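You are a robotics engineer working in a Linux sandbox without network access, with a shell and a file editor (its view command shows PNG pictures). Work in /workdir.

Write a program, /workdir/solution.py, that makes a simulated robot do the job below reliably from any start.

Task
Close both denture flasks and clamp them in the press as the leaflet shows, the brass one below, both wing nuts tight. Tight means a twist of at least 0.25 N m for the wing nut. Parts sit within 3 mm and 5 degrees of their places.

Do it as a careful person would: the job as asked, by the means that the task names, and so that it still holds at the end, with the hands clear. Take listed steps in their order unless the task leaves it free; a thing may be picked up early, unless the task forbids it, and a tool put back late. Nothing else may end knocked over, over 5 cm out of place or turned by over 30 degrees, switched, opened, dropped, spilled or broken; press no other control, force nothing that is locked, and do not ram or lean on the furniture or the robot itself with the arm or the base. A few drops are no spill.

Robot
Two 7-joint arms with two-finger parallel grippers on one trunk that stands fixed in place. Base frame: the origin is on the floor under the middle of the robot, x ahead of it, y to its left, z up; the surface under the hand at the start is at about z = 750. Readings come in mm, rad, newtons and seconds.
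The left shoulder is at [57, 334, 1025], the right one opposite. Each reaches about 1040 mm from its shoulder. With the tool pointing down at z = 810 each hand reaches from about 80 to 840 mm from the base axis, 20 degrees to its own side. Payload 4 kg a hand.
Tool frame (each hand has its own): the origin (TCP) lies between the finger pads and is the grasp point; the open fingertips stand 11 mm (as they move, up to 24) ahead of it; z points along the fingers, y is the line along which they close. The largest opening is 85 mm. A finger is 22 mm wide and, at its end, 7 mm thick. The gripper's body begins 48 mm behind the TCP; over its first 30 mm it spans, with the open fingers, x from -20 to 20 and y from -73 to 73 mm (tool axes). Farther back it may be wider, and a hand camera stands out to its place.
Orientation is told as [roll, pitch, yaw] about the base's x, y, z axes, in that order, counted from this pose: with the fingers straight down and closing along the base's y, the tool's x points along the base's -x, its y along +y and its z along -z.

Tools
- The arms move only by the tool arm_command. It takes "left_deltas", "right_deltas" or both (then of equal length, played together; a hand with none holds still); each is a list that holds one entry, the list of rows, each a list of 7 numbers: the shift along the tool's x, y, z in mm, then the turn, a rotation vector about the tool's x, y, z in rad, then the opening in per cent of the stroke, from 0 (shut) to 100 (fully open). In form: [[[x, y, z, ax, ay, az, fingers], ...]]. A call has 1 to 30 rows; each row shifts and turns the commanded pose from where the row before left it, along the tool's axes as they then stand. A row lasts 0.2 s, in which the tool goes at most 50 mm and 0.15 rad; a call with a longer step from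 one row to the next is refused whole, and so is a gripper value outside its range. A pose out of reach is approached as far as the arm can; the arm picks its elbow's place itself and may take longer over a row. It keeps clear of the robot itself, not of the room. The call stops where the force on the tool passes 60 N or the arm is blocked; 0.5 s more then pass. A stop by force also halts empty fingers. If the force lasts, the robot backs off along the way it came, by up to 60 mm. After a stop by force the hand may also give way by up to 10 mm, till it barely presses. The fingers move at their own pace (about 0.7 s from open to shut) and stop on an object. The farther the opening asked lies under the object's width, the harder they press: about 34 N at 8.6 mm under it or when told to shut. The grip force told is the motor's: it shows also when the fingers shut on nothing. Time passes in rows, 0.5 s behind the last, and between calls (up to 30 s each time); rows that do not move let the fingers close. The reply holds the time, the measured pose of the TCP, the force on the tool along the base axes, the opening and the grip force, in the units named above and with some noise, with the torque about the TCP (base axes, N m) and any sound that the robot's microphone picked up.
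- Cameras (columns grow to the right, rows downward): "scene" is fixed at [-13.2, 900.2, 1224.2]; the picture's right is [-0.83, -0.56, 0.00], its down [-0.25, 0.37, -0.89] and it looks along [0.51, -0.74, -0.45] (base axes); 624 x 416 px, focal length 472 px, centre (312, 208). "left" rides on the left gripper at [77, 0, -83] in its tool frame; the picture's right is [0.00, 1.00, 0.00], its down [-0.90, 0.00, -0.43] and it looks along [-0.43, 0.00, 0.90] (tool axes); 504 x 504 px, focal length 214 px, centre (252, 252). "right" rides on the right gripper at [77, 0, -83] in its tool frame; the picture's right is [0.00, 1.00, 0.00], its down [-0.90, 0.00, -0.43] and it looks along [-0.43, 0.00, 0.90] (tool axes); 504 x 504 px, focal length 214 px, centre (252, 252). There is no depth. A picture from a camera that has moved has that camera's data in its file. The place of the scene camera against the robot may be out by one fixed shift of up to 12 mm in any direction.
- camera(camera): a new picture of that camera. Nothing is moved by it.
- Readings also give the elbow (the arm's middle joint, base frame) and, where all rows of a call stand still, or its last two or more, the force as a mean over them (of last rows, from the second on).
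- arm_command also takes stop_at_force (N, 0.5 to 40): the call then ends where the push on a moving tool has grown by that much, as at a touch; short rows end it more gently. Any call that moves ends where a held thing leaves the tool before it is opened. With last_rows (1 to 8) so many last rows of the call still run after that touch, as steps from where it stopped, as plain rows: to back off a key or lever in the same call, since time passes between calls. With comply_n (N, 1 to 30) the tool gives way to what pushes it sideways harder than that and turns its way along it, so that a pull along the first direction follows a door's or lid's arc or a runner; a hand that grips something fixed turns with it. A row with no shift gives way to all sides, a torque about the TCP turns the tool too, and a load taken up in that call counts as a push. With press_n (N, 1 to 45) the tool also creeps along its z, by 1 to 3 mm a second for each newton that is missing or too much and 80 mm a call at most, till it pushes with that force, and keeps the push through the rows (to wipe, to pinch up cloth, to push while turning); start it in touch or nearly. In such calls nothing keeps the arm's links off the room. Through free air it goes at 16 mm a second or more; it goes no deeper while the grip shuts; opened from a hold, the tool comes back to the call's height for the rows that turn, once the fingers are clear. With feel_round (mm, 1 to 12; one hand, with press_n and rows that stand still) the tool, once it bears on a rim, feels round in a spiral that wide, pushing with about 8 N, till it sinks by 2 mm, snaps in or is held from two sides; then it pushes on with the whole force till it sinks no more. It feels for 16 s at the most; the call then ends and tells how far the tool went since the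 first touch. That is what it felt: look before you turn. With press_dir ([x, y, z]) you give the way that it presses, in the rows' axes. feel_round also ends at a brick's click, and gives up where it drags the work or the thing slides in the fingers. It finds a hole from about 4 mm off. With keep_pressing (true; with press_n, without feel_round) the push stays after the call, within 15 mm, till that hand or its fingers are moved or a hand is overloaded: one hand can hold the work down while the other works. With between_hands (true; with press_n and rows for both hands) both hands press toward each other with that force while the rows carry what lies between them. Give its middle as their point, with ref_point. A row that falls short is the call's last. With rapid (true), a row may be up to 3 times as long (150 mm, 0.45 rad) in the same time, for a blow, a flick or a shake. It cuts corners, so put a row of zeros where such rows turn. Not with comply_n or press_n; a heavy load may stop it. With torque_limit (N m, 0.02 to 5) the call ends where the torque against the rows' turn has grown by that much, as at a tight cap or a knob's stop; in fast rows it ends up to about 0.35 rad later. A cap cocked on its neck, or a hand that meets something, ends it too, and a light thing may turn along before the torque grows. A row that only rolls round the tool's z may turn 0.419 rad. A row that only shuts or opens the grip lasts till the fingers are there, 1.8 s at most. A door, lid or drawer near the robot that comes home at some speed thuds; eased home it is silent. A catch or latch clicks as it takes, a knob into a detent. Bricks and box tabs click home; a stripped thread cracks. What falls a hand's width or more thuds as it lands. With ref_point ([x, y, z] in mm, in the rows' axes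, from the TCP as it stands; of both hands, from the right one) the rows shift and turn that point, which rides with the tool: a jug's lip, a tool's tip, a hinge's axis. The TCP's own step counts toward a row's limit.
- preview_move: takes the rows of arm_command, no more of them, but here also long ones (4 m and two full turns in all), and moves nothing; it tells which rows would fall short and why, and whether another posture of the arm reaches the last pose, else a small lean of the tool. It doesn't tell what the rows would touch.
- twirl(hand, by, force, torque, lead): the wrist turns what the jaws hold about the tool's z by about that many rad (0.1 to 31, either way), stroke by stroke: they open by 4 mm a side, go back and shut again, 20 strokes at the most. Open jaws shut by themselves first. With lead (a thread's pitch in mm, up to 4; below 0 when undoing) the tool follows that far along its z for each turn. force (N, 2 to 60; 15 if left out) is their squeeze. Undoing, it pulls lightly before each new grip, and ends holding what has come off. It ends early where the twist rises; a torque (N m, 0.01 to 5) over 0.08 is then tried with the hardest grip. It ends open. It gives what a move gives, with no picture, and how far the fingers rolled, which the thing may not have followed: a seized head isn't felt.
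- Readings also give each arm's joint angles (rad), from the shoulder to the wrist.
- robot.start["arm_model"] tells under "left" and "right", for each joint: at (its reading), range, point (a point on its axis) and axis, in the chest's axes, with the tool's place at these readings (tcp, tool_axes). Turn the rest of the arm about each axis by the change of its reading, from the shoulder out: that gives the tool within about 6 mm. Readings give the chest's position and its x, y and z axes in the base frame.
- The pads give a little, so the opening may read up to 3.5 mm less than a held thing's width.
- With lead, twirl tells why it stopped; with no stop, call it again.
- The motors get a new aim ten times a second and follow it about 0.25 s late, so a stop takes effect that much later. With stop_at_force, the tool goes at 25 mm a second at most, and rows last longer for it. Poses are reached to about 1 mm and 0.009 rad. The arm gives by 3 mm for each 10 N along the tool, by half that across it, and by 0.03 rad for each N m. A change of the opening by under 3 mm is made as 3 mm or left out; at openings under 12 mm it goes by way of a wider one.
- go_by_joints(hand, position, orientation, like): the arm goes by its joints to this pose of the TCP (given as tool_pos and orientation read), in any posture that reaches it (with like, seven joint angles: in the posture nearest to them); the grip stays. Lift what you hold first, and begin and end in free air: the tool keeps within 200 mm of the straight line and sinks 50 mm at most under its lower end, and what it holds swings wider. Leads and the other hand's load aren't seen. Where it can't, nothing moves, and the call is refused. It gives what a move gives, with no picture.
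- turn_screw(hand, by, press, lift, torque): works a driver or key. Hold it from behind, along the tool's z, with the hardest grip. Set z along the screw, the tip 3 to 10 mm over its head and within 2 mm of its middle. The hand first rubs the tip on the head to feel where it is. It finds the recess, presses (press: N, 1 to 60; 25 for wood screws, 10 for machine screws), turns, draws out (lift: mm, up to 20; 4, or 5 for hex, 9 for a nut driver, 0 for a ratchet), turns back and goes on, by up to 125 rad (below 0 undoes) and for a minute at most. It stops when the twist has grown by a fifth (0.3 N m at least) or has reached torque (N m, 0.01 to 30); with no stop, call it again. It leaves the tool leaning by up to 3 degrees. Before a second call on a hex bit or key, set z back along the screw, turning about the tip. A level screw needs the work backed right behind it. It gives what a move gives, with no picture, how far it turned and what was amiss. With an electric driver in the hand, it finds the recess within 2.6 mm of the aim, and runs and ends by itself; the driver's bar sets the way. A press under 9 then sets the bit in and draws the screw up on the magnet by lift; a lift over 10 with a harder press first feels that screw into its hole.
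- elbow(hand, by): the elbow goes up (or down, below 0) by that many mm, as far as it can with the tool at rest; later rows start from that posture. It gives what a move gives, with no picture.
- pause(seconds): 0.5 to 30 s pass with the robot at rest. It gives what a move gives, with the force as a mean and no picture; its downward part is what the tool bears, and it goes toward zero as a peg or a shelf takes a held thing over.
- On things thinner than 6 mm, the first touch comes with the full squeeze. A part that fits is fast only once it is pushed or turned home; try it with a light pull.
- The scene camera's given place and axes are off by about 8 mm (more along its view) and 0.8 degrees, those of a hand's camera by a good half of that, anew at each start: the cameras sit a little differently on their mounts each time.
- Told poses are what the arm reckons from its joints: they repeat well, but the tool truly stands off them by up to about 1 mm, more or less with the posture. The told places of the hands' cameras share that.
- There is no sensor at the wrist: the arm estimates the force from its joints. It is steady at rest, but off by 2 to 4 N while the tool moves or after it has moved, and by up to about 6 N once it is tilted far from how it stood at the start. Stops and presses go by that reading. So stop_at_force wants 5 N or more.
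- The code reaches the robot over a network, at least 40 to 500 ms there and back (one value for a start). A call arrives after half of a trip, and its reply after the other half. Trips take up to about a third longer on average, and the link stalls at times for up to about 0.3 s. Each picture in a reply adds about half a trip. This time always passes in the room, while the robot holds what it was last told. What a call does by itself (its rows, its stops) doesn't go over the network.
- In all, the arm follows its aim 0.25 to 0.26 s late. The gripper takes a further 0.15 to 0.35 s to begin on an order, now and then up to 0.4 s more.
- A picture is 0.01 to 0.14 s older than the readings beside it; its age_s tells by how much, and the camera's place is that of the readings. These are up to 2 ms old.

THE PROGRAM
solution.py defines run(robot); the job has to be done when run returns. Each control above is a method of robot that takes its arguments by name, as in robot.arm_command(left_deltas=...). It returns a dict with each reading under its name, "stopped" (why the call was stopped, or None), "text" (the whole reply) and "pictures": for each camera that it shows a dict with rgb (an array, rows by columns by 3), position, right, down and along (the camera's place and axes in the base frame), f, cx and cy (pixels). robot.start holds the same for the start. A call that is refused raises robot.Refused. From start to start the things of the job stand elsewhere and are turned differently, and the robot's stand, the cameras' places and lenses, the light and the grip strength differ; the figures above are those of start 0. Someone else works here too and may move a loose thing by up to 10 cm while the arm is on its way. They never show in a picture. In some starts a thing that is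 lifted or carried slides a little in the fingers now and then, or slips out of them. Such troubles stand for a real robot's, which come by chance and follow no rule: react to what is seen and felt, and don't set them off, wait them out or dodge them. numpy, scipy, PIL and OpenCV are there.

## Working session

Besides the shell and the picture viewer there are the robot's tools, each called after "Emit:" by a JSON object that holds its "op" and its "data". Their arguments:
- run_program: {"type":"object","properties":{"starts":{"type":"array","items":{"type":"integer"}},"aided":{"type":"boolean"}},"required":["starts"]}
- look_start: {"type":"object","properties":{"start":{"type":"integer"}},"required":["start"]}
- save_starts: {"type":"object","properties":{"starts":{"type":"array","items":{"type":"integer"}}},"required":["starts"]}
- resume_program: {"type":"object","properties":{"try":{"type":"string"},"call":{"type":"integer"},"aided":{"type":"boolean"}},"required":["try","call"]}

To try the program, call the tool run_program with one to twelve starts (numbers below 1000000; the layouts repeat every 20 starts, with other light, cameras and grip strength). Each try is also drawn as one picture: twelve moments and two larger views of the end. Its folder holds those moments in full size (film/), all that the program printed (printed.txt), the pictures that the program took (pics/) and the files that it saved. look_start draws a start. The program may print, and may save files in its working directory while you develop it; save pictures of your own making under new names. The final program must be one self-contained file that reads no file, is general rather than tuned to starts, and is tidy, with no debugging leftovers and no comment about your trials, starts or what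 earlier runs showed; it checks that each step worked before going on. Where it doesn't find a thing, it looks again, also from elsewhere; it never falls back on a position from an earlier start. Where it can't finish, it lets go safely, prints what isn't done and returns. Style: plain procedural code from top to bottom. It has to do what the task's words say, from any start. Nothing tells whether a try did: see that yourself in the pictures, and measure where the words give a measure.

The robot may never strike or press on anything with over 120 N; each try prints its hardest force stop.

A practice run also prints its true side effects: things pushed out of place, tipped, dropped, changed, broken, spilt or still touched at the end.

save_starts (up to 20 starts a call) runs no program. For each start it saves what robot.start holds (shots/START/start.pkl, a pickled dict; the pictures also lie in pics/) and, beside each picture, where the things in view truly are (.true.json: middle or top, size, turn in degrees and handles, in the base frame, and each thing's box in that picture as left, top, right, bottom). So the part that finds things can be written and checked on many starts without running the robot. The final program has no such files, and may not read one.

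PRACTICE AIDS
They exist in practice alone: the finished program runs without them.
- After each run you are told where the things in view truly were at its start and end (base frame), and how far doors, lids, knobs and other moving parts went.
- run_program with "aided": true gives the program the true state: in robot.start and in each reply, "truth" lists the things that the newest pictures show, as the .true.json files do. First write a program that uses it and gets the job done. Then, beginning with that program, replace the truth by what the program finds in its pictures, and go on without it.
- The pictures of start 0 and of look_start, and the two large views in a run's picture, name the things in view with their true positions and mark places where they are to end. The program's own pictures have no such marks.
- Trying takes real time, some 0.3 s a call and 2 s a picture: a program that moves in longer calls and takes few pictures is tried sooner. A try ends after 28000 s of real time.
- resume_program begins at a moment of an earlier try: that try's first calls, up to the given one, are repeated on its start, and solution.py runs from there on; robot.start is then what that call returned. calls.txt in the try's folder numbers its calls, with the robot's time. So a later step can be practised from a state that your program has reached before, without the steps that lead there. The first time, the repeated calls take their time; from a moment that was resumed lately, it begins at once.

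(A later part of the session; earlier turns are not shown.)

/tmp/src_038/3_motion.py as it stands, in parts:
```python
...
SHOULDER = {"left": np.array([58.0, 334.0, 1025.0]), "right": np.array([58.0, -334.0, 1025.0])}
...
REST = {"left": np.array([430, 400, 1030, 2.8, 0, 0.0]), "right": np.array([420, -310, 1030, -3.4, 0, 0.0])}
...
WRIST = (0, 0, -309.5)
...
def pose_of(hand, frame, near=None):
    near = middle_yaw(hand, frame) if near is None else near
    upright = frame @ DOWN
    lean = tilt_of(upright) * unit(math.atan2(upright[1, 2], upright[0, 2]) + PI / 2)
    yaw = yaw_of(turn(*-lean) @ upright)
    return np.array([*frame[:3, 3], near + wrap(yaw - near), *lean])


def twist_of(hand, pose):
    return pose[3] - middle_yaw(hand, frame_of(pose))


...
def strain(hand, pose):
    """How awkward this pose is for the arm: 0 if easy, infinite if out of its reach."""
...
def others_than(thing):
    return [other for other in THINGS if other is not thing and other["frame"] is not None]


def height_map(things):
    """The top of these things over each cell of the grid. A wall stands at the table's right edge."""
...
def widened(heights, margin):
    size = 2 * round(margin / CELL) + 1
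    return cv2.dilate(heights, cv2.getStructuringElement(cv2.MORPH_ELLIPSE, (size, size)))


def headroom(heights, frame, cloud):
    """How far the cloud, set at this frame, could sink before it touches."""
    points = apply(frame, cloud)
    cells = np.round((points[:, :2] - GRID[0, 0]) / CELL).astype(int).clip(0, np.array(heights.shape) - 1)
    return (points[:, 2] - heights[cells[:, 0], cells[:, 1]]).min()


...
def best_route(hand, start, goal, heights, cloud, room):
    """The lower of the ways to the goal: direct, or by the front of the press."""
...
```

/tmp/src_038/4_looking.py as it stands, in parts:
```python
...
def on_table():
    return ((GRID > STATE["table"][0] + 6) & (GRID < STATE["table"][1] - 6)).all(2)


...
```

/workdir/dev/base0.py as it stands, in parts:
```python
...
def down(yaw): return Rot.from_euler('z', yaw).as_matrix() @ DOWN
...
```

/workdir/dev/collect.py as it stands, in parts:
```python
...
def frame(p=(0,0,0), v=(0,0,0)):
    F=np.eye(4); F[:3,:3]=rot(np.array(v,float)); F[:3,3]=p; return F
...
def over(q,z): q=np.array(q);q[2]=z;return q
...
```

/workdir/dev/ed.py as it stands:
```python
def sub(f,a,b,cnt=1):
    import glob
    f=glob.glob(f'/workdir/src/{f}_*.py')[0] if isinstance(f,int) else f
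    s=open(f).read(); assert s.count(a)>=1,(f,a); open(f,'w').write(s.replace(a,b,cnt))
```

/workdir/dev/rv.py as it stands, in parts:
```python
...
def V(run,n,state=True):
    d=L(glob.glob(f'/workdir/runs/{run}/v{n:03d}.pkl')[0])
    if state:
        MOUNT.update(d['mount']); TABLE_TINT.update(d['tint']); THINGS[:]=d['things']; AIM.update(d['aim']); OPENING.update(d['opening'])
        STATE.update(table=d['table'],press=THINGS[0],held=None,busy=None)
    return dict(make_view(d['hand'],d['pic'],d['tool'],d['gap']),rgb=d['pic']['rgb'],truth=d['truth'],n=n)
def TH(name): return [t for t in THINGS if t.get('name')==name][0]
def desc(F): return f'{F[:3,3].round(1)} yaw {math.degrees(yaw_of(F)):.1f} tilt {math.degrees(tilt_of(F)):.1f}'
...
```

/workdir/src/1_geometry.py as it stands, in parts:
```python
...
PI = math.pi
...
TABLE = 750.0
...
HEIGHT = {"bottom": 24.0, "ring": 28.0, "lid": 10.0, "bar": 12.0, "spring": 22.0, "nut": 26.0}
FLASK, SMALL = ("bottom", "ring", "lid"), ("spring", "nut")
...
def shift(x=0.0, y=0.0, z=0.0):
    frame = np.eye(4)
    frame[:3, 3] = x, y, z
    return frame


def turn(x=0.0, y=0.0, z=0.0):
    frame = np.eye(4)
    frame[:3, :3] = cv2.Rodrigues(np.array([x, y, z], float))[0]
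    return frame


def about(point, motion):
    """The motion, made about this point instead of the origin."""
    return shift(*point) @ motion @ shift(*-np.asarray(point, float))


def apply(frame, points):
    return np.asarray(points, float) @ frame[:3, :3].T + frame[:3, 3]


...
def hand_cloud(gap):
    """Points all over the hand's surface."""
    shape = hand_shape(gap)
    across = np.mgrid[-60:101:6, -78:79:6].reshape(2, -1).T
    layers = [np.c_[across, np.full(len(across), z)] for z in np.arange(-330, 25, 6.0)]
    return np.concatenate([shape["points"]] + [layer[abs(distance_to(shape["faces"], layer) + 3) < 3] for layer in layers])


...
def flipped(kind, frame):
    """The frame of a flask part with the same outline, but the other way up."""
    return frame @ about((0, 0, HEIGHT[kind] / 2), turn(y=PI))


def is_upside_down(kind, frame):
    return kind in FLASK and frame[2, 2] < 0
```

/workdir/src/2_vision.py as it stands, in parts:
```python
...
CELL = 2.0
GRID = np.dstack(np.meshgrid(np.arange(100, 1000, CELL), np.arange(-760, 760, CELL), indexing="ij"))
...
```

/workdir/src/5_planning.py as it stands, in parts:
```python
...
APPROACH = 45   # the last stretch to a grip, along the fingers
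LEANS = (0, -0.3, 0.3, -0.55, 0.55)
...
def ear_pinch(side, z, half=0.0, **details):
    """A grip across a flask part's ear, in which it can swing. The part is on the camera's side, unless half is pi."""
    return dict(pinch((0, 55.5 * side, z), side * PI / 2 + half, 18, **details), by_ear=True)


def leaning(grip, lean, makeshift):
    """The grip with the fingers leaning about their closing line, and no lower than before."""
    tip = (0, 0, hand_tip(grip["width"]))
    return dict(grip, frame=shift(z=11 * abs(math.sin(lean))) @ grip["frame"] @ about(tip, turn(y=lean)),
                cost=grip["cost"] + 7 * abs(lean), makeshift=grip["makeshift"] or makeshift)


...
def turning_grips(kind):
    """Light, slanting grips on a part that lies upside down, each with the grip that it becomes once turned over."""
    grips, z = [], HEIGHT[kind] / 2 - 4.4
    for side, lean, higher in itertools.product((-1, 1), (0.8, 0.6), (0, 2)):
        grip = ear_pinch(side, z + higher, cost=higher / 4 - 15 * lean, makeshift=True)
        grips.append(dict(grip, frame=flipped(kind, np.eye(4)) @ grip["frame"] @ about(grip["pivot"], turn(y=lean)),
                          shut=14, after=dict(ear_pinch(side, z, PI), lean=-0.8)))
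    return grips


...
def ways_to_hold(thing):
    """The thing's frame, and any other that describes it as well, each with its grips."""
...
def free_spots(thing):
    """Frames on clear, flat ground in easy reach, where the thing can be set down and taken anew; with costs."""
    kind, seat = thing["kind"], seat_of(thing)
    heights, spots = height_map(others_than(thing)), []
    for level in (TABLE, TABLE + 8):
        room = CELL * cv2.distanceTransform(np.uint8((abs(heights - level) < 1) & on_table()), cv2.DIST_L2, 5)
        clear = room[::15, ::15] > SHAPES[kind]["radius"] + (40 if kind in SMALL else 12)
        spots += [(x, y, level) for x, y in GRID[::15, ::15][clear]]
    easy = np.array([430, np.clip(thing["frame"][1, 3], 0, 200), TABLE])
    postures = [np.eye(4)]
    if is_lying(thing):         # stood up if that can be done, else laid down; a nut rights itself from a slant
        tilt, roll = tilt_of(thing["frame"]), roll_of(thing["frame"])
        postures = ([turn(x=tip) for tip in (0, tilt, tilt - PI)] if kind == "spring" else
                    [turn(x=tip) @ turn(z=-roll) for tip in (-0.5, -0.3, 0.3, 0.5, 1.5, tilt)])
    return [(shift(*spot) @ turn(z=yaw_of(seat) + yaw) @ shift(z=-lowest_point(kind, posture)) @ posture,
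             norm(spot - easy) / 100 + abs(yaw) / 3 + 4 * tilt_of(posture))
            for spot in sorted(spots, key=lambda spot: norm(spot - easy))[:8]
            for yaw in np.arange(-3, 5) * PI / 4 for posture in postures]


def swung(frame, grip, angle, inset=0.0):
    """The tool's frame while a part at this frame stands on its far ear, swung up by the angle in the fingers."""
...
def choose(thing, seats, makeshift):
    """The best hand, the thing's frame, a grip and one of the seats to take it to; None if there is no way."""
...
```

```bash
cd /workdir; cat src/6_*.py; cat dev/harness.py; cat /tmp/e.py
```

```text
# ---------------------------------------------------------------- taking and setting down

def pose_near(hand, frame):
    return pose_of(hand, frame, AIM[hand][3])


def back_off(hand):
    move(hand, pose_near(hand, frame_of(AIM[hand]) @ shift(z=-APPROACH)), speed=15)


def holds(hand, grip):
    return -5 < finger_gap(hand) - grip["width"] < 4


def pick_up(hand, thing, grip, views):
    kind = thing["kind"]
    thing["tried"].append((hand, grip["frame"]))
    make_room_for(hand)
    set_fingers(hand, grip["opening"])
    travel(hand, pose_of(hand, thing["frame"] @ grip["frame"] @ shift(z=-APPROACH)))
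    view = look(hand)
    frame, score = fit(kind, thing["frame"], [view], others_than(thing), freedom(3, 3, 1, 0.02, 0.02, 0.05), (2, 1.2))
    if score < 0.6 * SURE[kind] or norm(frame[:3, 3] - thing["frame"][:3, 3]) > 4:
        thing["tried"].clear()
        raise Trouble("it has been moved")
    settle(thing, views + [view])
    goal = pose_near(hand, thing["frame"] @ grip["frame"])
    STATE.update(busy=hand, opening=grip["opening"])
    if touch(hand, goal) and norm(AIM[hand][:3] - goal[:3]) > 2.5:
        raise Trouble("the fingers met something")
    set_fingers(hand, grip["shut"])
    if not holds(hand, grip):
        raise Trouble("the grip missed")
    STATE["held"] = thing
    thing.update(grip=grip, held=inv(tool(hand)) @ thing["frame"])
    if grip["by_ear"]:          # a heavy part swings down in the fingers: let it roll on its far ear, not drag
        arc = [pose_near(hand, swung(thing["frame"], grip, angle)) for angle in np.arange(12) * 0.1]
        move(hand, arc[0], *[pose for pose in arc[1:] if strain(hand, raised(pose, 25)) < math.inf], speed=10)
    move(hand, raised(AIM[hand], 25), speed=10)
    see_held(hand, thing)


def see_held(hand, thing):
    """Look how the thing lies in the fingers. Returns the view."""
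    kind, grip, view = thing["kind"], thing["grip"], look(hand)
    if finger_gap(hand) < 2:
        lose(hand)
    if not holds(hand, grip):
        raise Trouble("it has shifted in the fingers")
    axes, others = view["tool"], others_than(thing)
    prior = freedom(1, 0.5, 0.5, 0.005, 0.01, 0.03, axes=axes) if kind in SMALL else freedom(8, 4, 8, 0.05, 0.15, 0.1, axes=axes)
    stayed = fit(kind, axes @ thing["held"], [view], others, prior, (2, 1.5, 1.2))
    swings = np.arange(-1.6, 0.11, 0.08) if grip["by_ear"] else np.arange(-0.24, 0.25, 0.08)
    frames = [axes @ about(grip["pivot"], turn(y=swing)) @ inv(grip["frame"]) for swing in swings]
    slid = match(kind, frames, np.mgrid[-8:9:2, -4:5:2, -8:9:2].reshape(3, -1).T @ axes[:3, :3].T, [view], others, prior, 3)
    frame, score = slid if slid[1] > stayed[1] + 0.1 else stayed
    if score > 0.6 * SURE[kind]:
        thing["held"] = inv(axes) @ frame
    thing["frame"] = view["tool"] @ thing["held"]
    return view


def way_down(thing, seat):
    """The tool's frames from the first touch of the held thing till it lies on the seat."""
    kind, grip, held = thing["kind"], thing["grip"], thing["held"]
    axis = np.cross(held[:3, 2], grip["frame"][2, :3])
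    angle = math.atan2(norm(axis), held[:3, 2] @ grip["frame"][2, :3])
    if angle > 0.07 and not grip["by_ear"]:
        return [seat @ inv(held)]
    level = about(held[:3, 3] if kind in SMALL else grip["pivot"], turn(*axis * angle / (norm(axis) + 1e-9))) @ held
    if angle < 0.07:
        return [seat @ inv(level)]
    return [swung(seat, dict(grip, frame=inv(level)), swing, 2.5) for swing in np.linspace(angle, 0, 12)]


def hover_over(hand, thing, seat):
    kind, grip, way = thing["kind"], thing["grip"], way_down(thing, seat)
    goal, load = raised(pose_of(hand, way[0]), clearance(kind, seat)), load_of(kind, thing["held"])
    if grip["by_ear"] and (len(way) > 1 or thing["colour"] == "brass"):
        load = swinging_load(kind, grip, (0, 0.5, 1, 1.5))
        goal[2] = seat[2, 3] + 2 * EAR + 34
    travel(hand, goal, load)


def refit_press(view):
    """Correct the press's frame, with all that sits in it, by this view. Returns the correction."""
    press = STATE["press"]
    if len(visible_edges(view, SHAPES["press"], press["frame"], others_than(press))[0]) < 80:
        return np.eye(4)
    frame, score = fit("press", press["frame"], [view], others_than(press), freedom(1, 1, 0.02, 1e-4, 1e-4, 0.008), (3, 2, 1.2))
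    if score < 0.7 * SURE["press"]:
        STATE["stale"] = True
        raise Trouble("the press is not where it was")
    return shift_press(frame)


def sits_on(thing, seat):
    """Whether the thing's frame is that of the seat, as near as pictures tell."""
    kind = thing["kind"]
    error = inv(seat) @ thing["frame"]
    x, y, z = middle_of(kind, error) - SHAPES[kind]["middle"]
    if kind in SMALL:
        return math.hypot(x, y) < 5 and (-4 < z < 10 if kind == "spring" else -14 < z < 4)
    return (math.hypot(x, y) < 3 and abs(z) < 2.5 and tilt_of(error) < 0.05
            and abs(wrap(yaw_of(error), 2 * PI if kind == "bottom" else PI)) < 0.07)


def feel_home(hand):
    """Feel round, pressing lightly, till the held thing sinks onto its pins or posts."""
    command(hand, [AIM[hand]] * 2, press_n=8, feel_round=3, press_dir=(-tool(hand)[2, :3]).tolist())


def lower_onto(hand, thing, seat):
    way = [pose_near(hand, frame) for frame in way_down(thing, seat)]
    move(hand, raised(way[0], clearance(thing["kind"], seat)), speed=15)
    touch(hand, *way, raised(way[-1], -3), force=9)


def release(hand):
    thing, STATE["held"] = STATE["held"], None
    thing["frame"] = tool(hand) @ thing["held"]
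    set_fingers(hand, min(round(finger_gap(hand)) + 8, OPEN))
    back_off(hand)
    STATE["busy"] = None


def set_aside(hand, thing, spot):
    hover_over(hand, thing, spot)
    see_held(hand, thing)
    lower_onto(hand, thing, spot)
    release(hand)
    thing["tried"].clear()


def turn_over(hand, thing, spot):
    """Swing the held part down under the hand, stand it on its far ear and lay it down the other way up."""
    grip, angles = thing["grip"]["after"], np.linspace(PI / 2, 0, 15)
    travel(hand, raised(pose_of(hand, swung(spot, grip, PI / 2)), 25), swinging_load(thing["kind"], thing["grip"], (0, 0.6, 1.2)))
    way = [pose_near(hand, swung(spot, grip, angle)) for angle in angles]
    touch(hand, raised(way[0], -12), force=6)
    move(hand, *[raised(pose, AIM[hand][2] - way[0][2]) for pose in way[1:7]], speed=4.5,
         press_n=5, press_dir=(-tool(hand)[2, :3]).tolist())
    touch(hand, *way[7:], force=15)
    thing["held"] = inv(grip["frame"])
    release(hand)
    thing["tried"].clear()


def set_in_press(hand, thing, seat):
    if thing["kind"] == "nut":      # leave the wrist room for the first turn
        seat = seat @ turn(z=STROKE / 2 - twist_of(hand, pose_of(hand, seat @ inv(thing["held"]))))
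    for _ in range(4):
        hover_over(hand, thing, seat)
        seat = refit_press(see_held(hand, thing)) @ seat
        lower_onto(hand, thing, seat)
        see_held(hand, thing)
        if thing["kind"] == "nut" or not sits_on(thing, seat):
            feel_home(hand)
            see_held(hand, thing)
        if sits_on(thing, seat) and (thing["kind"] != "nut" or start_thread(hand, thing)):
            return
        lift = pose_of(hand, way_down(thing, seat)[0])[2] + clearance(thing["kind"], seat) - AIM[hand][2]
        if touch(hand, raised(AIM[hand], lift), force=10):
            raise Trouble("it is stuck")
        see_held(hand, thing)
    raise Trouble("it does not go into its place")


def is_fast(hand):
    """Pull lightly, and tell whether the held thing stays behind."""
    start = pose_near(hand, tool(hand))
    move(hand, raised(start, 3.5))
    pull = AIM[hand][2] - tool(hand)[2, 3] - GIVE * STATE["reply"][hand + "_wrist_force"][2]
    move(hand, start)
    return pull > 3.2


def put_down(hand, thing):
    """Set the held thing down where it can be taken again, unless it is fast where it is."""
    grip = dict(thing["grip"], width=round(finger_gap(hand)))
    thing.update(grip=grip, frame=tool(hand) @ thing["held"])
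    if not (is_near_seat(thing) and is_fast(hand)):
        poses = [(pose_of(hand, spot @ grip["frame"]), spot, cost) for spot, cost in free_spots(thing)]
        ways = [(cost + strain(hand, pose) + 2 * norm(pose[4:]), spot) for pose, spot, cost in poses if norm(pose[4:]) < 1]
        for _, spot in sorted(ways, key=lambda way: way[0])[:3]:
            with contextlib.suppress(Trouble):
                return STATE["held"] and set_aside(hand, thing, spot)
        touch(hand, raised(AIM[hand], TABLE - 3 - lowest_point(thing["kind"], tool(hand) @ thing["held"])))
    release(hand)


def let_go():
    """After a trouble: set down what is held, and draw the hand clear."""
    hand = STATE["busy"]
    with contextlib.suppress(Trouble):
        if STATE["held"]:
            put_down(hand, STATE["held"])
    with contextlib.suppress(Trouble):
        if STATE["busy"]:
            STATE.update(held=None, busy=None)
            set_fingers(hand, max(STATE["opening"], min(round(finger_gap(hand)) + 8, OPEN)))
            back_off(hand)


# ---------------------------------------------------------------- the wing nuts
# A nut on its post is only ever turned forward: turned back, it would take the loose press with it.

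PITCH, STROKE = 1.5, PI
SPRING_TOP = TABLE + BASE_HEIGHT + 2 * sum(HEIGHT[kind] for kind in FLASK) + HEIGHT["bar"] + HEIGHT["spring"]
NUT_GRIP, PAST_WINGS = pinch((0, 0, 4.5), 0, 21), 62
TIGHT = 0.6     # N m as the arm reads it, which is up to 0.3 more than the nut gets


def screwed(frame, angle):
    return frame @ shift(z=-PITCH * angle / (2 * PI)) @ turn(z=-angle)


def twist_nut(hand, nut, turning):
    """Turn the held nut down to the end of the wrist's stroke. Tells whether it got tight first."""
    start, grip = AIM[hand][3], inv(nut["frame"]) @ frame_of(AIM[hand])
    angles = np.linspace(0, twist_of(hand, AIM[hand]) + STROKE / 2, 9)[1:]
    tight = move(hand, *[pose_of(hand, screwed(nut["frame"], angle) @ grip, start - angle) for angle in angles],
                 turning=turning, torque_limit=TIGHT)
    nut["frame"] = screwed(nut["frame"], start - AIM[hand][3])
    return tight


def start_thread(hand, nut):
    """Give the nut its first turn, and tell whether it then holds against a pull."""
    AIM[hand] = pose_near(hand, tool(hand))
    nut["frame"] = shift(*nut["frame"][:2, 3], TABLE + nut["place"][2, 3]) @ turn(z=yaw_of(nut["frame"]))
    twist_nut(hand, nut, 0.14)
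    if is_fast(hand):
        STATE["held"], nut["done"] = None, True
    return nut["done"]


def beside_wings(hand, nut):
    """The pose to take the nut in, with the wrist near the start of its stroke."""
    pose = pose_of(hand, nut["frame"] @ NUT_GRIP["frame"])
    twist = twist_of(hand, pose)
    return pose + (0, 0, 0, 0.6 + wrap(twist - 0.6, PI) - twist, 0, 0)


def take_nut(hand, nut):
    set_fingers(hand, PAST_WINGS)
    pose = beside_wings(hand, nut)
    move(hand, np.r_[AIM[hand][:3], pose[3], AIM[hand][4:]], turning=0.4)
    move(hand, pose, speed=10)
    set_fingers(hand, 0)
    if not 16 < finger_gap(hand) < 36:
        raise Trouble("the grip on the nut missed")


def leave_nut(hand):
    set_fingers(hand, PAST_WINGS)
    back_off(hand)
    STATE["busy"] = None


def run_down(hand, nut):
    """Turn the nut down till it is just over its spring."""
    while nut["frame"][2, 3] > SPRING_TOP + PITCH:
        take_nut(hand, nut)
        if twist_nut(hand, nut, 0.4):
            break
    leave_nut(hand)


def tighten(nut):
    """Give the nut up to two strokes. Tells whether it was tight already."""
    hand = min(SHOULDER, key=lambda side: strain(side, raised(beside_wings(side, nut), APPROACH)))
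    make_room_for(hand)
    set_fingers(hand, PAST_WINGS)
    travel(hand, raised(beside_wings(hand, nut), 30))
    view = look(hand)
    refit_press(view)
    frame, score = match("nut", [nut["frame"] @ turn(z=lag) for lag in np.arange(-0.3, 1, 0.15)], offset_grid(2, 1),
                         [view], others_than(nut), freedom(1, 1, 0.02, 1e-4, 1e-4, 0.2))
    if score < 0.6 * SURE["nut"]:
        raise Trouble("it is not seen on its post")
    nut["frame"] = shift(*frame[:2, 3], nut["frame"][2, 3]) @ turn(z=yaw_of(frame))
    before = nut["frame"][2, 3]
    STATE.update(busy=hand, opening=PAST_WINGS)
    for _ in range(2):
        take_nut(hand, nut)
        tight = twist_nut(hand, nut, 0.14)
        if tight:
            break
    leave_nut(hand)
    return tight and before - nut["frame"][2, 3] < PITCH / 5


# ================================================================ development harness
import pickle as _pk, time as _tm, traceback as _tb
np.set_printoptions(precision=1, suppress=True, linewidth=200)
_H = dict(truth=[], log=open("log.txt", "w"), n=0, views=[])
def _log(*a):
    print(f"[{STATE['reply']['time_s']:.0f}]", *a, file=_H["log"], flush=True)
def _err(kind, F, name=""):
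    ts = [t for t in _H["truth"] if t["name"].split()[-1] == kind and (kind not in FLASK or t["name"][:5] == name[:5])]
    if not ts or F is None: return "-"
    c = apply(F, [0, 0, ts[0]["size"][2] / 2]); t = min(ts, key=lambda t: norm(c - t["centre"]))
    per = 360 if kind == "bottom" else 180
    y = "" if kind == "spring" else f" y{(math.degrees(yaw_of(F)) - t['yaw'] + per / 2) % per - per / 2:.0f}"
    return f"err{(c - t['centre']).round(1)}{y} t{math.degrees(tilt_of(F)):.0f}/{t['tilt']}"
def _terr(thing): return _err(thing["kind"], thing["frame"], thing.get("name", ""))
_call = call
def call(control, **a):
    r = _call(control, **a)
    if control == "arm_command":
        h = "left" if "left_deltas" in a else "right"; _H["pull"], _H["last"] = _H.get("last"), (r[h + "_tool_pos"][2], r[h + "_wrist_force"][2]); _H["pull"] = (_H["pull"] or ())[:2] + _H["last"]
    if control == "camera": _H["cam"] = _H.get("cam", 0) + 1
    if r.get("truth") and control == "camera":
        _H["truth"] = r["truth"]
        for t in r["truth"]:
            old = [u for u in _H.get("all", []) if u["name"] == t["name"]]
            busy = [q for q in THINGS if q.get("tried") and not q["done"] and q["kind"] == t["name"].split()[-1]]
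            if old and not busy and t["centre"][2] < 850 and len(old) >= (2 if t["name"].split()[-1] in SMALL else 1) and min(norm(np.array(t["centre"]) - u["centre"]) for u in old) > 6:
                _log("MOVED", t["name"], [u["centre"] for u in old], "->", t["centre"], t.get("yaw"), t.get("tilt"))
        _H["all"] = r["truth"] + [t for t in _H.get("all", []) if all(norm(np.array(t["centre"]) - u["centre"]) > 2 for u in r["truth"])]
    if r.get("stopped") and control != "camera": _log("   stop", {k: v for k, v in a.items() if "deltas" not in k}, r["stopped"][:110])
    for k in r:
        if "sound" in k or "heard" in k or "feel" in k: _log("   ", k, r[k])
    if control in ("arm_command", "go_by_joints"):
        h = a.get("hand") or ("left" if "left_deltas" in a else "right")
        print(r["time_s"], control[:2], h, *r[h + "_joint angles"], *r[h + "_elbow"], *r[h + "_tool_pos"], *r[h + "_wrist_force"], file=_H.setdefault("j", open("joints.txt", "w") if "j" not in _H else None), flush=True)
    if "right_elbow" in r and STATE["table"][0, 1] + 95 > r["right_elbow"][1]: _log("   ELBOW", r["right_elbow"])
    return r
_mv = make_view
def make_view(hand, picture, tool, gap):
    v = _mv(hand, picture, tool, gap); _H["n"] += 1; v["n"] = _H["n"]
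    _pk.dump(dict(hand=hand, pic={**picture, "rgb": np.asarray(picture["rgb"], np.uint8)}, tool=tool, gap=gap, truth=_H["truth"], mount=dict(MOUNT), tint=dict(TABLE_TINT), table=STATE["table"],
                  things=[{k: w for k, w in t.items()} for t in THINGS], aim=dict(AIM), opening=dict(OPENING), time=STATE["reply"]["time_s"]), open(f"v{_H['n']:03d}.pkl", "wb"))
    return v
_fit = fit
def fit(*a, **k):
    r = _fit(*a, **k); _H["score"] = r[1]; _H.setdefault("scores", []).append(r[1]); return r
_match = match
def match(*a, **k):
    r = _match(*a, **k); _H["mscore"] = r[1]; return r
def _wrap(name, after):
    f = globals()[name]
    def g(*a, **k):
        t0 = _tm.process_time(); _H["scores"] = []
        r = f(*a, **k); s = after(r, *a, **k)
        if s: _log(name, s, f"cpu{_tm.process_time() - t0:.0f}" if _tm.process_time() - t0 > 4 else "")
        return r
    globals()[name] = g
_wrap("find_press", lambda r: f"{_err('press', STATE['press']['frame'])} s{np.array(_H['scores'][-8:]).round(2).tolist()} table {STATE['table'].ravel()}")
def _stock(r, v):
    _H["truth"] = _H["all"] if "all" in _H and not any(t.get("done") for t in THINGS) else _H["truth"]
    return "; ".join(f"{t['name']} {'?' if t['frame'] is None else _terr(t)}" for t in THINGS if "name" in t and not t["done"])
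_wrap("take_stock", _stock)
_wrap("inspect", lambda r, t: f"== {t['name']} v{_H['n']} {'ok' if r else 'FAIL'} s{_H['score']:.2f} m{_H['mscore']:.2f} {_terr(t)}")
_wrap("choose", lambda r, t, s, **k: "none" if r is None else f"{r[0]} cost{r[2]['cost']:.1f} w{r[2]['width']} pick{pose_of(r[0], r[1] @ r[2]['frame'])} put{pose_of(r[0], r[3] @ r[2]['frame'])}")
_wrap("settle", lambda r, t, v: f"v{_H['n']} s{r:.2f} {_terr(t)}" if len(v) != 2 else "")
def _held(r, h, t):
    D = t["held"] @ t["grip"]["frame"]; d = t["held"][:3, 3] - inv(t["grip"]["frame"])[:3, 3]
    return f"v{_H['n']} s{_H['scores'][0]:.2f}/{_H['mscore']:.2f} gap{finger_gap(h)} fz{STATE['reply'][h + '_wrist_force'][2]} slid{d} rot{np.degrees(rotation_vector(D))} {_terr(t)} z{t['frame'][2, 3] - TABLE:.1f}"
_wrap("see_held", _held)
_wrap("refit_press", lambda r, v: f"s{_H['score']:.2f} {_err('press', STATE['press']['frame'])}")
def _sits(r, t, s):
    e = inv(s) @ t["frame"]
    return f"{r} {middle_of(t['kind'], e) - SHAPES[t['kind']]['middle']} y{math.degrees(wrap(yaw_of(e), PI)):.1f} t{math.degrees(tilt_of(e)):.1f}" if norm(e[:3, 3]) < 60 else ""
_wrap("sits_on", _sits)
_wrap("start_thread", lambda r, h, n: f"{r} {AIM[h][:3]} {STATE['reply'][h + '_wrist_force']}")
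def _nuts(): return " ".join(f"({t['centre'][2]:.0f},{t['yaw']:.0f})" for t in sorted(_H["truth"], key=lambda t: t["centre"][1]) if "nut" in t["name"] and t["centre"][2] > 900)
_wrap("tighten", lambda r, n: f"{n['name']} {r} m{_H['mscore']:.2f} z{n['frame'][2, 3]:.2f} {_nuts()}")
_wrap("twist_nut", lambda r, h, n, t: f"{r} Mz{STATE['reply'][h + '_moment'][2]} gap{finger_gap(h)} F{STATE['reply'][h + '_wrist_force']}" if r or t < 0.2 else "")
_wrap("look_again", lambda r, x: f"{_err('press', STATE['press']['frame'])}")
_wrap("out_of_posture", lambda r, h: f"{h} {STATE['reply'][h + '_joint angles']}" if r else "")
_wrap("is_fast", lambda r, h: f"{r} {_H['pull']}")
_wrap("see_in_press", lambda r, t, v: f"{r} m{_H['mscore']:.2f}")
_wrap("let_go", lambda r: "done")
_ti = Trouble.__init__
def _tinit(self, *a): Exception.__init__(self, *a); _log("TROUBLE", *a, f"v{_H['n']}", [f.name for f in _tb.extract_stack()[-7:-1] if f.name not in ("g",)])
Trouble.__init__ = _tinit
def run(robot):
    global turning_grips
    parts = prepare(robot)
    views = find_press(); find_furniture(views); take_stock(views)
    tg = turning_grips
    def high(kind):
        return [dict(g, frame=shift(z=-4.5) @ g["frame"]) if kind == "lid" else g for g in tg(kind)]
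    for t in parts[:6]:
        if t["name"] == "alloy bottom": continue
        try:
            views = find(t); t["frame"] = flipped(t["kind"], t["frame"])
            turning_grips = high
            plan = choose(t, free_spots(t), makeshift=True)
            turning_grips = tg
            if plan is None: t["frame"] = flipped(t["kind"], t["frame"]); continue
            hand, t["frame"], grip, seat = plan
            pick_up(hand, t, grip, views); turn_over(hand, t, seat)
        except Trouble as e:
            let_go()
    _log("=========== flipped")
    try:
        for t in parts[:6]: install(t)
    except (Trouble, NotFound) as e: print(e)
    rest("left"); rest("right")
```

```bash
cd /workdir; cat dev/rv.py dev/resume.py dev/ed.py dev/build.sh dev/plan.py; ls runs | tail -20; grep -n "choose\|TROUBLE\|inspect\|====" runs/040_start43/log.txt | cut -c1-200 | head -60
```

```text
import sys,glob,pickle,time
for f in sorted(glob.glob('/workdir/src/[0-9]*.py')): exec(compile(open(f).read(),f,'exec'))
sys.path.insert(0,'/workdir/dev')
from mont import mont,L
np.set_printoptions(precision=2,suppress=True,linewidth=200)
def V(run,n,state=True):
    d=L(glob.glob(f'/workdir/runs/{run}/v{n:03d}.pkl')[0])
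    if state:
        MOUNT.update(d['mount']); TABLE_TINT.update(d['tint']); THINGS[:]=d['things']; AIM.update(d['aim']); OPENING.update(d['opening'])
        STATE.update(table=d['table'],press=THINGS[0],held=None,busy=None)
    return dict(make_view(d['hand'],d['pic'],d['tool'],d['gap']),rgb=d['pic']['rgb'],truth=d['truth'],n=n)
def TH(name): return [t for t in THINGS if t.get('name')==name][0]
def desc(F): return f'{F[:3,3].round(1)} yaw {math.degrees(yaw_of(F)):.1f} tilt {math.degrees(tilt_of(F)):.1f}'
def draw(view,things,box=None,s=2,others=(),extra=None):
    im=cv2.resize(view['rgb'].astype(np.uint8),None,fx=s,fy=s,interpolation=cv2.INTER_CUBIC); allp=[]
    for k,F in things:
        p,h=visible_edges(view,SHAPES[k],F,others)
        if not len(p): continue
        px,_=project(view,apply(F,p)); n=edge_normals(view,px,h@F[:3,:3].T); o,c=edge_offsets(view,px,n,1.2)
        allp.append(px)
        for q,cc in zip(px,c): cv2.circle(im,tuple(int(v) for v in ((q+.5)*s-.5)*16),16 if s>2 else 12,(0,255,0) if cc>.4 else (255,0,0),-1,cv2.LINE_AA,4)
    if extra is not None:
        for q in project(view,extra)[0]: cv2.circle(im,tuple(int(v) for v in ((q+.5)*s-.5)*16),24,(0,0,255),-1,cv2.LINE_AA,4)
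    if box and allp:
        allp=np.concatenate(allp); c=((allp.min(0)+allp.max(0))/2*s).astype(int); c=np.clip(c,box//2,504*s-box//2)
        im=im[c[1]-box//2:c[1]+box//2,c[0]-box//2:c[0]+box//2]
    elif box: im=im[:box,:box]
    return np.ascontiguousarray(im)
def sheet(ims,name,cols=3):
    h=max(i.shape[0] for i in ims); w=max(i.shape[1] for i in ims); rows=-(-len(ims)//cols)
    out=np.zeros((rows*h,min(cols,len(ims))*w,3),np.uint8)
    for k,i in enumerate(ims): out[k//cols*h:k//cols*h+i.shape[0],k%cols*w:k%cols*w+i.shape[1]]=i
    cv2.imwrite(f'/workdir/view/{name}.png',out[...,::-1])

def _restore(robot, run, n, held=None, hand=None):
    d = _pk.load(open(f"/workdir/runs/{run}/v{n:03d}.pkl", "rb"))
    MOUNT.update(d["mount"]); TABLE_TINT.update(d["tint"]); THINGS[:] = d["things"]; AIM.update(d["aim"]); OPENING.update(d["opening"])
    for t in THINGS: t["tried"] = []; t["troubles"] = 0
    STATE.update(robot=robot, reply=robot.start, table=d["table"], press=THINGS[0], held=None, stale=False, busy=hand)
    if held: STATE["held"] = [t for t in THINGS if t.get("name") == held][0]
    _H["truth"] = d["truth"]; _H["score"] = _H["mscore"] = 0
def _st(hand, label=""):
    look(hand); r = STATE["reply"]
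    ts = [(t["name"].split()[-1][:3], t["centre"], t["yaw"], t["tilt"]) for t in _H["truth"] if t["name"] in ("flask press", "pressure bar") or "nut" in t["name"] and t["centre"][2] > 850]
    _log(label, "tcp", np.array(r[hand + "_tool_pos"]), f"yaw{AIM[hand][3]:.2f}", "F", r[hand + "_wrist_force"], "Mz", r[hand + "_moment"][2], "gap", r[hand + "_finger_gap"], *ts)
def sub(f,a,b,cnt=1):
    import glob
    f=glob.glob(f'/workdir/src/{f}_*.py')[0] if isinstance(f,int) else f
    s=open(f).read(); assert s.count(a)>=1,(f,a); open(f,'w').write(s.replace(a,b,cnt))
#!/bin/bash
cd /workdir; cat src/[0-9]*.py "$@" > solution.py; python3 -c "import ast;ast.parse(open('solution.py').read())"; wc -l solution.py
exec(open('/workdir/dev/rv.py').read())
for d in sorted(glob.glob(f'/workdir/runs/{sys.argv[1]}*')):
    S=L(d+'/stock.pkl'); THINGS[:]=S['things']; STATE.update(table=S['table'],press=THINGS[0],held=None); out=[]
    for t in THINGS:
        if 'place' not in t: continue
        if t['frame'] is not None:
            k=t['kind']; F=t['frame']
            if tilt_of(F)<(0.15 if k in SMALL else .045): t['frame']=shift(*F[:2,3],750 if F[2,3]<754 else 758)@turn(z=yaw_of(F))
            t['tried']=[]; t0=time.time(); p=choose(t,seats_for(t),False); tag=''
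            if p is None:
                p=choose(t,free_spots(t),True); tag='RELAY'
                if p:
                    old=t['frame']; t['frame']=shift(*p[3][:2,3],750 if p[3][2,3]<757.9 else 758)@turn(z=yaw_of(p[3])); tag+='+' if choose(t,seats_for(t),False) else '-'; t['frame']=old
            if p is None: out.append(f"{t['name']} NONE")
            else:
                H=height_map(others_than(t)); maps=[widened(H,m) for m in (2,6,12)]
                a,b=awkwardness(p[0],p[1],p[2],p[2]['opening'],maps),awkwardness(p[0],p[3],p[2],p[2]['width']+8,maps)
                if tag or a+p[2]['cost']>3.5 or b>3.6 or time.time()-t0>3: out.append(f"{t['name']} {tag}{p[0][0]} g{p[2]['cost']:.1f} {a:.1f} {b:.1f} {time.time()-t0:.0f}s")
        t['frame']=seats_for(t)[0][0]; t['done']=True
    print(d[-7:],'; '.join(out))
035_start7
036_start25
036_start36
036_start7
037_start40
037_start43
037_start44
037_start48
037_start50
037_start51
038_start50
038_start52
038_start53
038_start54
038_start55
038_start57
038_start59
039_start50
040_start43
040_start54
4:[117] inspect == brass bottom v15 ok s0.80 m0.77 err[-0.3 -0.7 -0. ] y-0 t0/0 
5:[117] choose left cost-12.0 w18 pick[233.8 577.3 783.9   2.2  -0.6  -0.5] put[499.7 438.3 756.1   3.1   0.1   2.3] 
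11:[169] inspect == brass ring v19 ok s0.53 m0.54 err[ 0.2 -0.5  0. ] y-0 t7/7 
12:[169] choose left cost-12.0 w18 pick[564.6 404.9 786.2   4.3   0.7  -0.2] put[671.7 509.7 750.1   4.7  -2.3   0.1] 
18:[223] inspect == brass lid v23 ok s0.77 m0.78 err[-0.2 -0.4 -0. ] y0 t0/0 
19:[223] choose none 
20:[237] inspect == alloy ring v25 ok s0.71 m0.71 err[-0.3 -1.5  0. ] y-0 t0/0 
21:[237] choose left cost-12.0 w18 pick[ 404.4 -132.5  785.9    3.4    0.2   -0.8] put[510.5 -51.9 758.1   3.9  -1.6   1.7] 
22:[246] TROUBLE there is no clear way v25 ['_run_code', '<module>', 'run', 'pick_up', 'travel', 'go_clear']
24:[253] inspect == alloy lid v27 ok s0.61 m0.75 err[-0.8 -0.7 -0.2] y0 t9/10 
25:[253] choose right cost-9.0 w18 pick[ 595.9 -263.2  788.6   -5.7   -0.1    0.5] put[ 638.4 -226.7  734.    -4.7    2.5   -0.1] 
30:[297] =========== flipped
32:[312] inspect == brass bottom v31 ok s0.64 m0.65 err[-0.2 -0.9 -0.5] y180 t180/179 
33:[312] choose none 
34:[312] choose none 
35:[312] TROUBLE there is no way to take it v31 ['_run_code', '<module>', 'run', 'install', 'attempt', 'move_part']
37:[320] inspect == brass bottom v33 ok s0.74 m0.74 err[-0.2 -0.7 -1.1] y180 t179/179 
38:[320] choose none 
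39:[320] choose none 
40:[320] TROUBLE there is no way to take it v33 ['_run_code', '<module>', 'run', 'install', 'attempt', 'move_part']
44:[397] inspect == brass bottom v42 ok s0.73 m0.72 err[-0.5 -0.7 -0.9] y180 t180/179 cpu4
45:[397] choose none 
46:[397] choose none 
47:[397] TROUBLE there is no way to take it v42 ['_run_code', '<module>', 'run', 'install', 'attempt', 'move_part']
49:[406] inspect == brass bottom v44 ok s0.72 m0.72 err[-0.2 -0.8 -1. ] y180 t180/179 cpu4
50:[406] choose none 
51:[406] choose none 
52:[406] TROUBLE there is no way to take it v44 ['_run_code', '<module>', 'run', 'install', 'attempt', 'move_part']
56:[483] inspect == brass bottom v53 ok s0.72 m0.72 err[-0.3 -0.5 -1. ] y180 t180/179 cpu5
57:[483] choose none 
58:[483] choose none 
59:[483] TROUBLE there is no way to take it v53 ['_run_code', '<module>', 'run', 'install', 'attempt', 'move_part']
61:[492] inspect == brass bottom v55 ok s0.74 m0.74 err[-0.5 -0.7 -1. ] y180 t180/179 
62:[492] choose none 
63:[492] choose none 
64:[492] TROUBLE there is no way to take it v55 ['_run_code', '<module>', 'run', 'install', 'attempt', 'move_part']
68:[571] inspect == brass bottom v64 ok s0.73 m0.73 err[-0.4 -0.7 -0.6] y180 t180/179 
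69:[571] choose none 
70:[571] choose none 
71:[571] TROUBLE there is no way to take it v64 ['_run_code', '<module>', 'run', 'install', 'attempt', 'move_part']
73:[579] inspect == brass bottom v66 ok s0.74 m0.75 err[-0.3 -0.6 -1.1] y180 t180/179 
74:[579] choose none 
75:[579] choose none 
76:[579] TROUBLE there is no way to take it v66 ['_run_code', '<module>', 'run', 'install', 'attempt', 'move_part']
80:[649] inspect == brass bottom v75 ok s0.71 m0.70 err[-0.2 -0.6 -0.7] y180 t180/179 cpu5
81:[649] choose none 
82:[649] choose none 
83:[649] TROUBLE there is no way to take it v75 ['_run_code', '<module>', 'run', 'install', 'attempt', 'move_part']
85:[659] inspect == brass bottom v77 ok s0.73 m0.73 err[-0.3 -0.8 -0.8] y180 t180/179 cpu5
86:[659] choose none 
87:[659] choose none 
88:[659] TROUBLE there is no way to take it v77 ['_run_code', '<module>', 'run', 'install', 'attempt', 'move_part']
90:[659] TROUBLE the brass bottom could not be put in place v77 ['_run_module_as_main', '_run_code', '<module>', 'run', 'install']
```

```bash
cd /workdir; cat > /tmp/a.py <<'E'
exec(open('/workdir/dev/rv.py').read())
for run,n,name in (('040_start43',33,'brass bottom'),('040_start54',52,'brass ring')):
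    try: V(run,n)
    except Exception as e: print(e); continue
    t=TH(name); print(name,desc(t['frame'])); t['tried']=[]
    H=height_map(others_than(t)); maps=[widened(H,m) for m in (2,6,12)]
    for hand in SHOULDER:
        for F,g in ways_to_hold(t):
            there=F@g['frame']; p=pose_of(hand,there)
            st=[(there,g['width']),(there,g['opening']),(there@shift(z=-APPROACH),g['opening'])]+[(swung(F,g,a),g['width']) for a in (.4,.8)]
            print(hand,p,'len%.0f tw%.1f'%(norm(apply(there,WRIST)-SHOULDER[hand]),twist_of(hand,p)),'strain',strain(hand,p),[round(float(headroom(maps[0],s,hand_cloud(gp))),1) for s,gp in st])
E
python3 /tmp/a.py; grep -n "choose\|TROUBLE\|inspect\|====" runs/040_start54/log.txt | cut -c1-160 | head -36
```

```text
brass bottom [411.8 439.3 797.5] yaw -91.4 tilt 179.6
left [481.51 437.53 799.33  -0.03   0.01   0.8 ] len653 tw-2.9 strain inf [16.4, 17.1, 48.4, 61.2, 97.1]
left [481.51 437.54 801.33  -0.03   0.01   0.8 ] len653 tw-2.9 strain inf [18.4, 19.1, 50.4, 63.4, 99.7]
left [478.48 437.62 801.88  -0.03   0.01   0.6 ] len605 tw-2.9 strain inf [17.5, 18.3, 55.4, 62.3, 98.2]
left [478.49 437.63 803.88  -0.03   0.01   0.6 ] len605 tw-2.9 strain inf [19.5, 20.3, 57.4, 64.5, 100.8]
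left [342.11 441.02 799.46   3.12  -0.03  -0.8 ] len130 tw-0.7 strain inf [16.5, 17.2, 48.6, 61.3, 97.2]
left [342.11 441.03 801.46   3.12  -0.03  -0.8 ] len130 tw-0.7 strain inf [18.5, 19.2, 50.6, 63.5, 99.8]
left [345.14 440.96 802.01   3.12  -0.02  -0.6 ] len163 tw-0.4 strain inf [17.6, 18.4, 55.6, 62.4, 98.3]
left [345.14 440.97 804.01   3.12  -0.02  -0.6 ] len163 tw-0.4 strain inf [19.6, 20.4, 57.6, 64.6, 100.9]
right [481.51 437.53 799.33  -0.03   0.01   0.8 ] len1003 tw2.7 strain inf [16.4, 17.1, 48.4, 61.2, 97.1]
right [481.51 437.54 801.33  -0.03   0.01   0.8 ] len1003 tw2.7 strain inf [18.4, 19.1, 50.4, 63.4, 99.7]
right [478.48 437.62 801.88  -0.03   0.01   0.6 ] len973 tw2.6 strain inf [17.5, 18.3, 55.4, 62.3, 98.2]
right [478.49 437.63 803.88  -0.03   0.01   0.6 ] len973 tw2.6 strain inf [19.5, 20.3, 57.4, 64.5, 100.8]
right [342.11 441.02 799.46  -3.16  -0.03  -0.8 ] len785 tw-1.1 strain inf [16.5, 17.2, 48.6, 61.3, 97.2]
right [342.11 441.03 801.46  -3.16  -0.03  -0.8 ] len785 tw-1.1 strain inf [18.5, 19.2, 50.6, 63.5, 99.8]
right [345.14 440.96 802.01  -3.16  -0.02  -0.6 ] len790 tw-1.0 strain inf [17.6, 18.4, 55.6, 62.4, 98.3]
right [345.14 440.97 804.01  -3.16  -0.02  -0.6 ] len790 tw-1.0 strain inf [19.6, 20.4, 57.6, 64.6, 100.9]
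brass ring [535.  388.6 792.2] yaw -87.9 tilt 171.3
left [604.7  391.32 791.45   0.1    0.09   0.82] len773 tw-2.6 strain inf [7.1, 6.6, 37.3, 51.4, 86.7]
left [604.74 391.02 793.43   0.1    0.09   0.82] len773 tw-2.6 strain inf [9.1, 8.6, 39.2, 53.0, 89.3]
left [601.72 390.82 794.     0.08   0.11   0.62] len723 tw-2.6 strain 2.9979618556387173 [8.2, 7.8, 44.3, 52.5, 87.8]
left [601.75 390.52 795.98   0.08   0.11   0.62] len723 tw-2.6 strain 3.000448638681119 [10.2, 9.8, 46.2, 54.6, 90.4]
left [465.37 385.95 792.86   3.12   0.15  -0.79] len190 tw0.4 strain inf [8.3, 7.8, 39.1, 52.3, 87.0]
left [465.4  385.65 794.84   3.12   0.15  -0.79] len190 tw0.4 strain inf [10.3, 9.8, 41.1, 54.5, 89.6]
left [468.44 385.68 795.35   3.13   0.16  -0.59] len241 tw0.4 strain inf [9.4, 9.1, 46.0, 53.4, 88.1]
left [468.47 385.38 797.33   3.13   0.16  -0.59] len241 tw0.4 strain inf [11.4, 11.0, 48.0, 55.6, 90.7]
right [604.7  391.32 791.45   0.1    0.09   0.82] len1043 tw2.9 strain inf [7.1, 6.6, 37.3, 51.4, 86.7]
right [604.74 391.02 793.43   0.1    0.09   0.82] len1043 tw2.9 strain inf [9.1, 8.6, 39.2, 53.0, 89.3]
right [601.72 390.82 794.     0.08   0.11   0.62] len1001 tw2.9 strain inf [8.2, 7.8, 44.3, 52.5, 87.8]
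right [601.75 390.52 795.98   0.08   0.11   0.62] len1001 tw2.9 strain inf [10.2, 9.8, 46.2, 54.6, 90.4]
right [465.37 385.95 792.86  -3.17   0.15  -0.79] len705 tw-0.9 strain inf [8.3, 7.8, 39.1, 52.3, 87.0]
right [465.4  385.65 794.84  -3.17   0.15  -0.79] len705 tw-0.9 strain inf [10.3, 9.8, 41.1, 54.5, 89.6]
right [468.44 385.68 795.35  -3.15   0.16  -0.59] len716 tw-0.8 strain inf [9.4, 9.1, 46.0, 53.4, 88.1]
right [468.47 385.38 797.33  -3.15   0.16  -0.59] len716 tw-0.8 strain inf [11.4, 11.0, 48.0, 55.6, 90.7]
3:[124] inspect == brass bottom v15 ok s0.82 m0.79 err[-0.8  0.6 -0. ] y0 t0/0 
4:[124] choose right cost-12.0 w18 pick[412.5  34.7 775.9  -1.7   0.8  -0.1] put[380.7 159.3 748.1  -0.8  -1.7  -1.7] 
9:[192] inspect == brass ring v19 ok s0.58 m0.52 err[-1.  -0.4 -0.8] y0 t6/6 
10:[192] choose left cost-12.0 w18 pick[613.6 418.5 791.2   3.   -0.1  -0.7] put[589.7 380.  758.1   3.1   0.    2.3] 
14:[217] TROUBLE it has slipped out of the fingers v21 ['turn_over', 'travel', 'go_clear', 'move', 'command', 'lose']
16:[230] inspect == brass lid v23 ok s0.78 m0.80 err[-1.1 -0.2 -0. ] y0 t0/0 
17:[230] choose left cost-11.5 w18 pick[615.8 300.  783.4   1.   -0.7   0.4] put[500.7 240.7 742.6   0.8   1.7  -1.7] 
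22:[267] TROUBLE it has slipped out of the fingers v25 ['run', 'turn_over', 'touch', 'move', 'command', 'lose']
24:[288] inspect == alloy ring v27 ok s0.72 m0.73 err[ 0.1 -0.  -0. ] y0 t0/0 
25:[288] choose right cost-9.0 w18 pick[ 418.4 -115.4  788.5   -3.2   -0.    -0.6] put[ 556.7 -130.   755.5   -3.1    0.     2.5] 
30:[351] inspect == alloy lid v31 ok s0.83 m0.83 err[-0.7 -0.7 -0. ] y0 t0/0 cpu4
31:[351] choose right cost-11.5 w18 pick[ 546.3 -286.3  783.4   -3.4   -0.2   -0.8] put[ 629.3 -269.3  742.6   -3.9    1.7    1.7] 
34:[398] =========== flipped
35:[427] inspect == brass bottom v37 ok s0.71 m0.71 err[-1.7  0.5 -0.2] y-180 t179/179 cpu13
36:[427] choose none 
37:[427] choose right cost-12.0 w18 pick[408.  135.6 792.   -4.   -0.6  -0.5] put[449.3  30.7 748.1  -3.9   1.7   1.7] 
42:[491] inspect == brass bottom v41 ok s0.80 m0.76 err[-1.2  0.1 -0. ] y-0 t0/0 cpu4
43:[491] choose left cost0.0 w60 pick[399.3  84.4 793.9   3.   -0.    0. ] put[584.5  51.1 809.9   0.7  -0.    0. ] 
53:[549] inspect == brass ring v50 ok s0.81 m0.52 err[-0.2  0.2  0.4] y0 t171/171 cpu10
54:[549] choose none 
55:[549] choose none 
56:[549] TROUBLE there is no way to take it v50 ['_run_code', '<module>', 'run', 'install', 'attempt', 'move_part']
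58:[560] inspect == brass ring v52 ok s0.80 m0.49 err[-0.1  0.2  0.3] y0 t171/171 cpu4
59:[560] choose none 
60:[560] choose none 
61:[560] TROUBLE there is no way to take it v52 ['_run_code', '<module>', 'run', 'install', 'attempt', 'move_part']
65:[638] inspect == brass ring v61 ok s0.79 m0.50 err[-0.2  0.1  0.4] y0 t171/171 
66:[638] choose none 
67:[638] choose none 
68:[638] TROUBLE there is no way to take it v61 ['_run_code', '<module>', 'run', 'install', 'attempt', 'move_part']
70:[646] inspect == brass ring v63 ok s0.80 m0.50 err[-0.3 -0.1  0.1] y0 t171/171 
71:[646] choose none 
72:[646] choose none 
73:[646] TROUBLE there is no way to take it v63 ['_run_code', '<module>', 'run', 'install', 'attempt', 'move_part']
77:[722] inspect == brass ring v72 ok s0.80 m0.50 err[-0.2  0.1  0.3] y0 t171/171 cpu5
78:[722] choose none 
```

```bash
cd /workdir; cat > /tmp/p.py <<'E'
exec(open('/workdir/dev/ed.py').read())
sub(5,'''    """Light, slanting grips on a part that lies upside down, each with the grip that it becomes once turned over."""
    grips, z = [], HEIGHT[kind] / 2 - 4.4
    for side, lean, higher in itertools.product((-1, 1), (0.8, 0.6), (0, 2)):
        grip = ear_pinch(side, z + higher, cost=higher / 4 - 15 * lean, makeshift=True)
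        grips.append(dict(grip, frame=flipped(kind, np.eye(4)) @ grip["frame"] @ about(grip["pivot"], turn(y=lean)),
                          shut=14, after=dict(ear_pinch(side, z, PI), lean=-0.8)))
    return grips
''','''    """Grips on a part that lies upside down.

    The light, slanting ones turn it over, and name the grip that they then become.
    The plain ones only take it to where there is room for that.
    """
    grips, z = [], HEIGHT[kind] / 2 - 4.4
    for side, higher in itertools.product((-1, 1), (0, 2)):
        grip, after = ear_pinch(side, z + higher, makeshift=True), dict(ear_pinch(side, z, PI), lean=-0.8)
        grips += [dict(grip, frame=grip["frame"] @ about(grip["pivot"], turn(y=lean)), cost=higher / 4 - 15 * lean,
                       shut=14, after=after) for lean in (0.8, 0.6)]
        grips += [leaning(grip, lean, True) for lean in LEANS]
    return [dict(grip, frame=flipped(kind, np.eye(4)) @ grip["frame"]) for grip in grips]
''')
sub(5,'''    postures = [np.eye(4)]
''','''    postures = [np.eye(4)] + [turn(z=PI / 2) @ turn(y=PI)] * is_upside_down(kind, thing["frame"])
''')
sub(1,'return kind in FLASK and frame[2, 2] < 0','return kind in FLASK and bool(frame[2, 2] < 0)')
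E
python3 /tmp/p.py; cat > /tmp/a.py <<'E'
exec(open('/workdir/dev/rv.py').read())
rng=np.random.default_rng(int(sys.argv[1]))
for run,n,name in (('040_start43',33,'brass bottom'),('040_start54',52,'brass ring')):
    V(run,n); t=TH(name); F0=t['frame']
    H=height_map(others_than(t)); room=CELL*cv2.distanceTransform(np.uint8((H<760)&on_table()),cv2.DIST_L2,5)
    cand=GRID[(room>66)&(GRID[...,0]<700)&(GRID[...,1]>-330)&(GRID[...,1]<560)]
    for i in range(8):
        if i==0: t['frame']=F0
        else:
            x,y=cand[rng.integers(len(cand))]; t['frame']=shift(x,y,F0[2,3])@turn(z=rng.uniform(-PI,PI))@turn(y=PI)
        out=desc(t['frame'])
        for k in range(3):
            t['tried']=[]; t0=time.time(); p=choose(t,free_spots(t),True)
            if p is None: out+=' NONE'; break
            out+=f" | {p[0]} {'turn' if p[2]['after'] else 'relay'} {time.time()-t0:.0f}s"
            s=pose_of(p[0],p[1]@p[2]['frame']@shift(z=-APPROACH))
            Hh=np.maximum(height_map(others_than(None)),TABLE+45)
            if not any(best_route(p[0],REST[p[0]],s,widened(Hh,m),hand_cloud(34),r) for m,r in ((20,25),(12,10),(6,5))): out+=' NOWAY'+str(s)
            if p[2]['after']: break
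            t['frame']=shift(z=F0[2,3]-p[3][2,3])@p[3]; out+=' '+desc(t['frame'])
        print(out,flush=True)
E
python3 /tmp/a.py 0
```

```text
[411.8 439.3 797.5] yaw -91.4 tilt 179.6 | left relay 1s [430.  440.  797.5] yaw 178.6 tilt 180.0 | left turn 1s
[566.  536.  797.5] yaw 97.1 tilt 180.0 | left turn 1s
[ 516.  -296.   797.5] yaw 14.8 tilt 180.0 | right turn 1s
[ 276.  -316.   797.5] yaw -67.2 tilt 180.0 | right turn 1s
[264.  362.  797.5] yaw -31.4 tilt 180.0 | left turn 1s
[470.  468.  797.5] yaw -97.4 tilt 180.0 | left relay 1s [430.  440.  797.5] yaw 178.6 tilt 180.0 | left turn 1s
[ 508.  -294.   797.5] yaw -164.3 tilt 180.0 | right turn 1s
[494.  536.  797.5] yaw -66.3 tilt 180.0 | left relay 1s [430.  440.  797.5] yaw 178.6 tilt 180.0 | left turn 1s
[535.  388.6 792.2] yaw -87.9 tilt 171.3 | left relay 1s [430.  110.  792.2] yaw 179.7 tilt 180.0 | right turn 1s
[ 686.  -326.   792.2] yaw 1.0 tilt 180.0 | right turn 1s
[442.  152.  792.2] yaw 12.1 tilt 180.0 | left turn 1s
[658.  388.  792.2] yaw -97.3 tilt 180.0 | left turn 1s
[652.  384.  792.2] yaw -49.3 tilt 180.0 | left turn 1s
[392.  224.  792.2] yaw -165.1 tilt 180.0 | left turn 1s
[376.   86.  792.2] yaw 152.2 tilt 180.0 | left turn 1s
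[420.  136.  792.2] yaw 10.2 tilt 180.0 | left turn 1s
```

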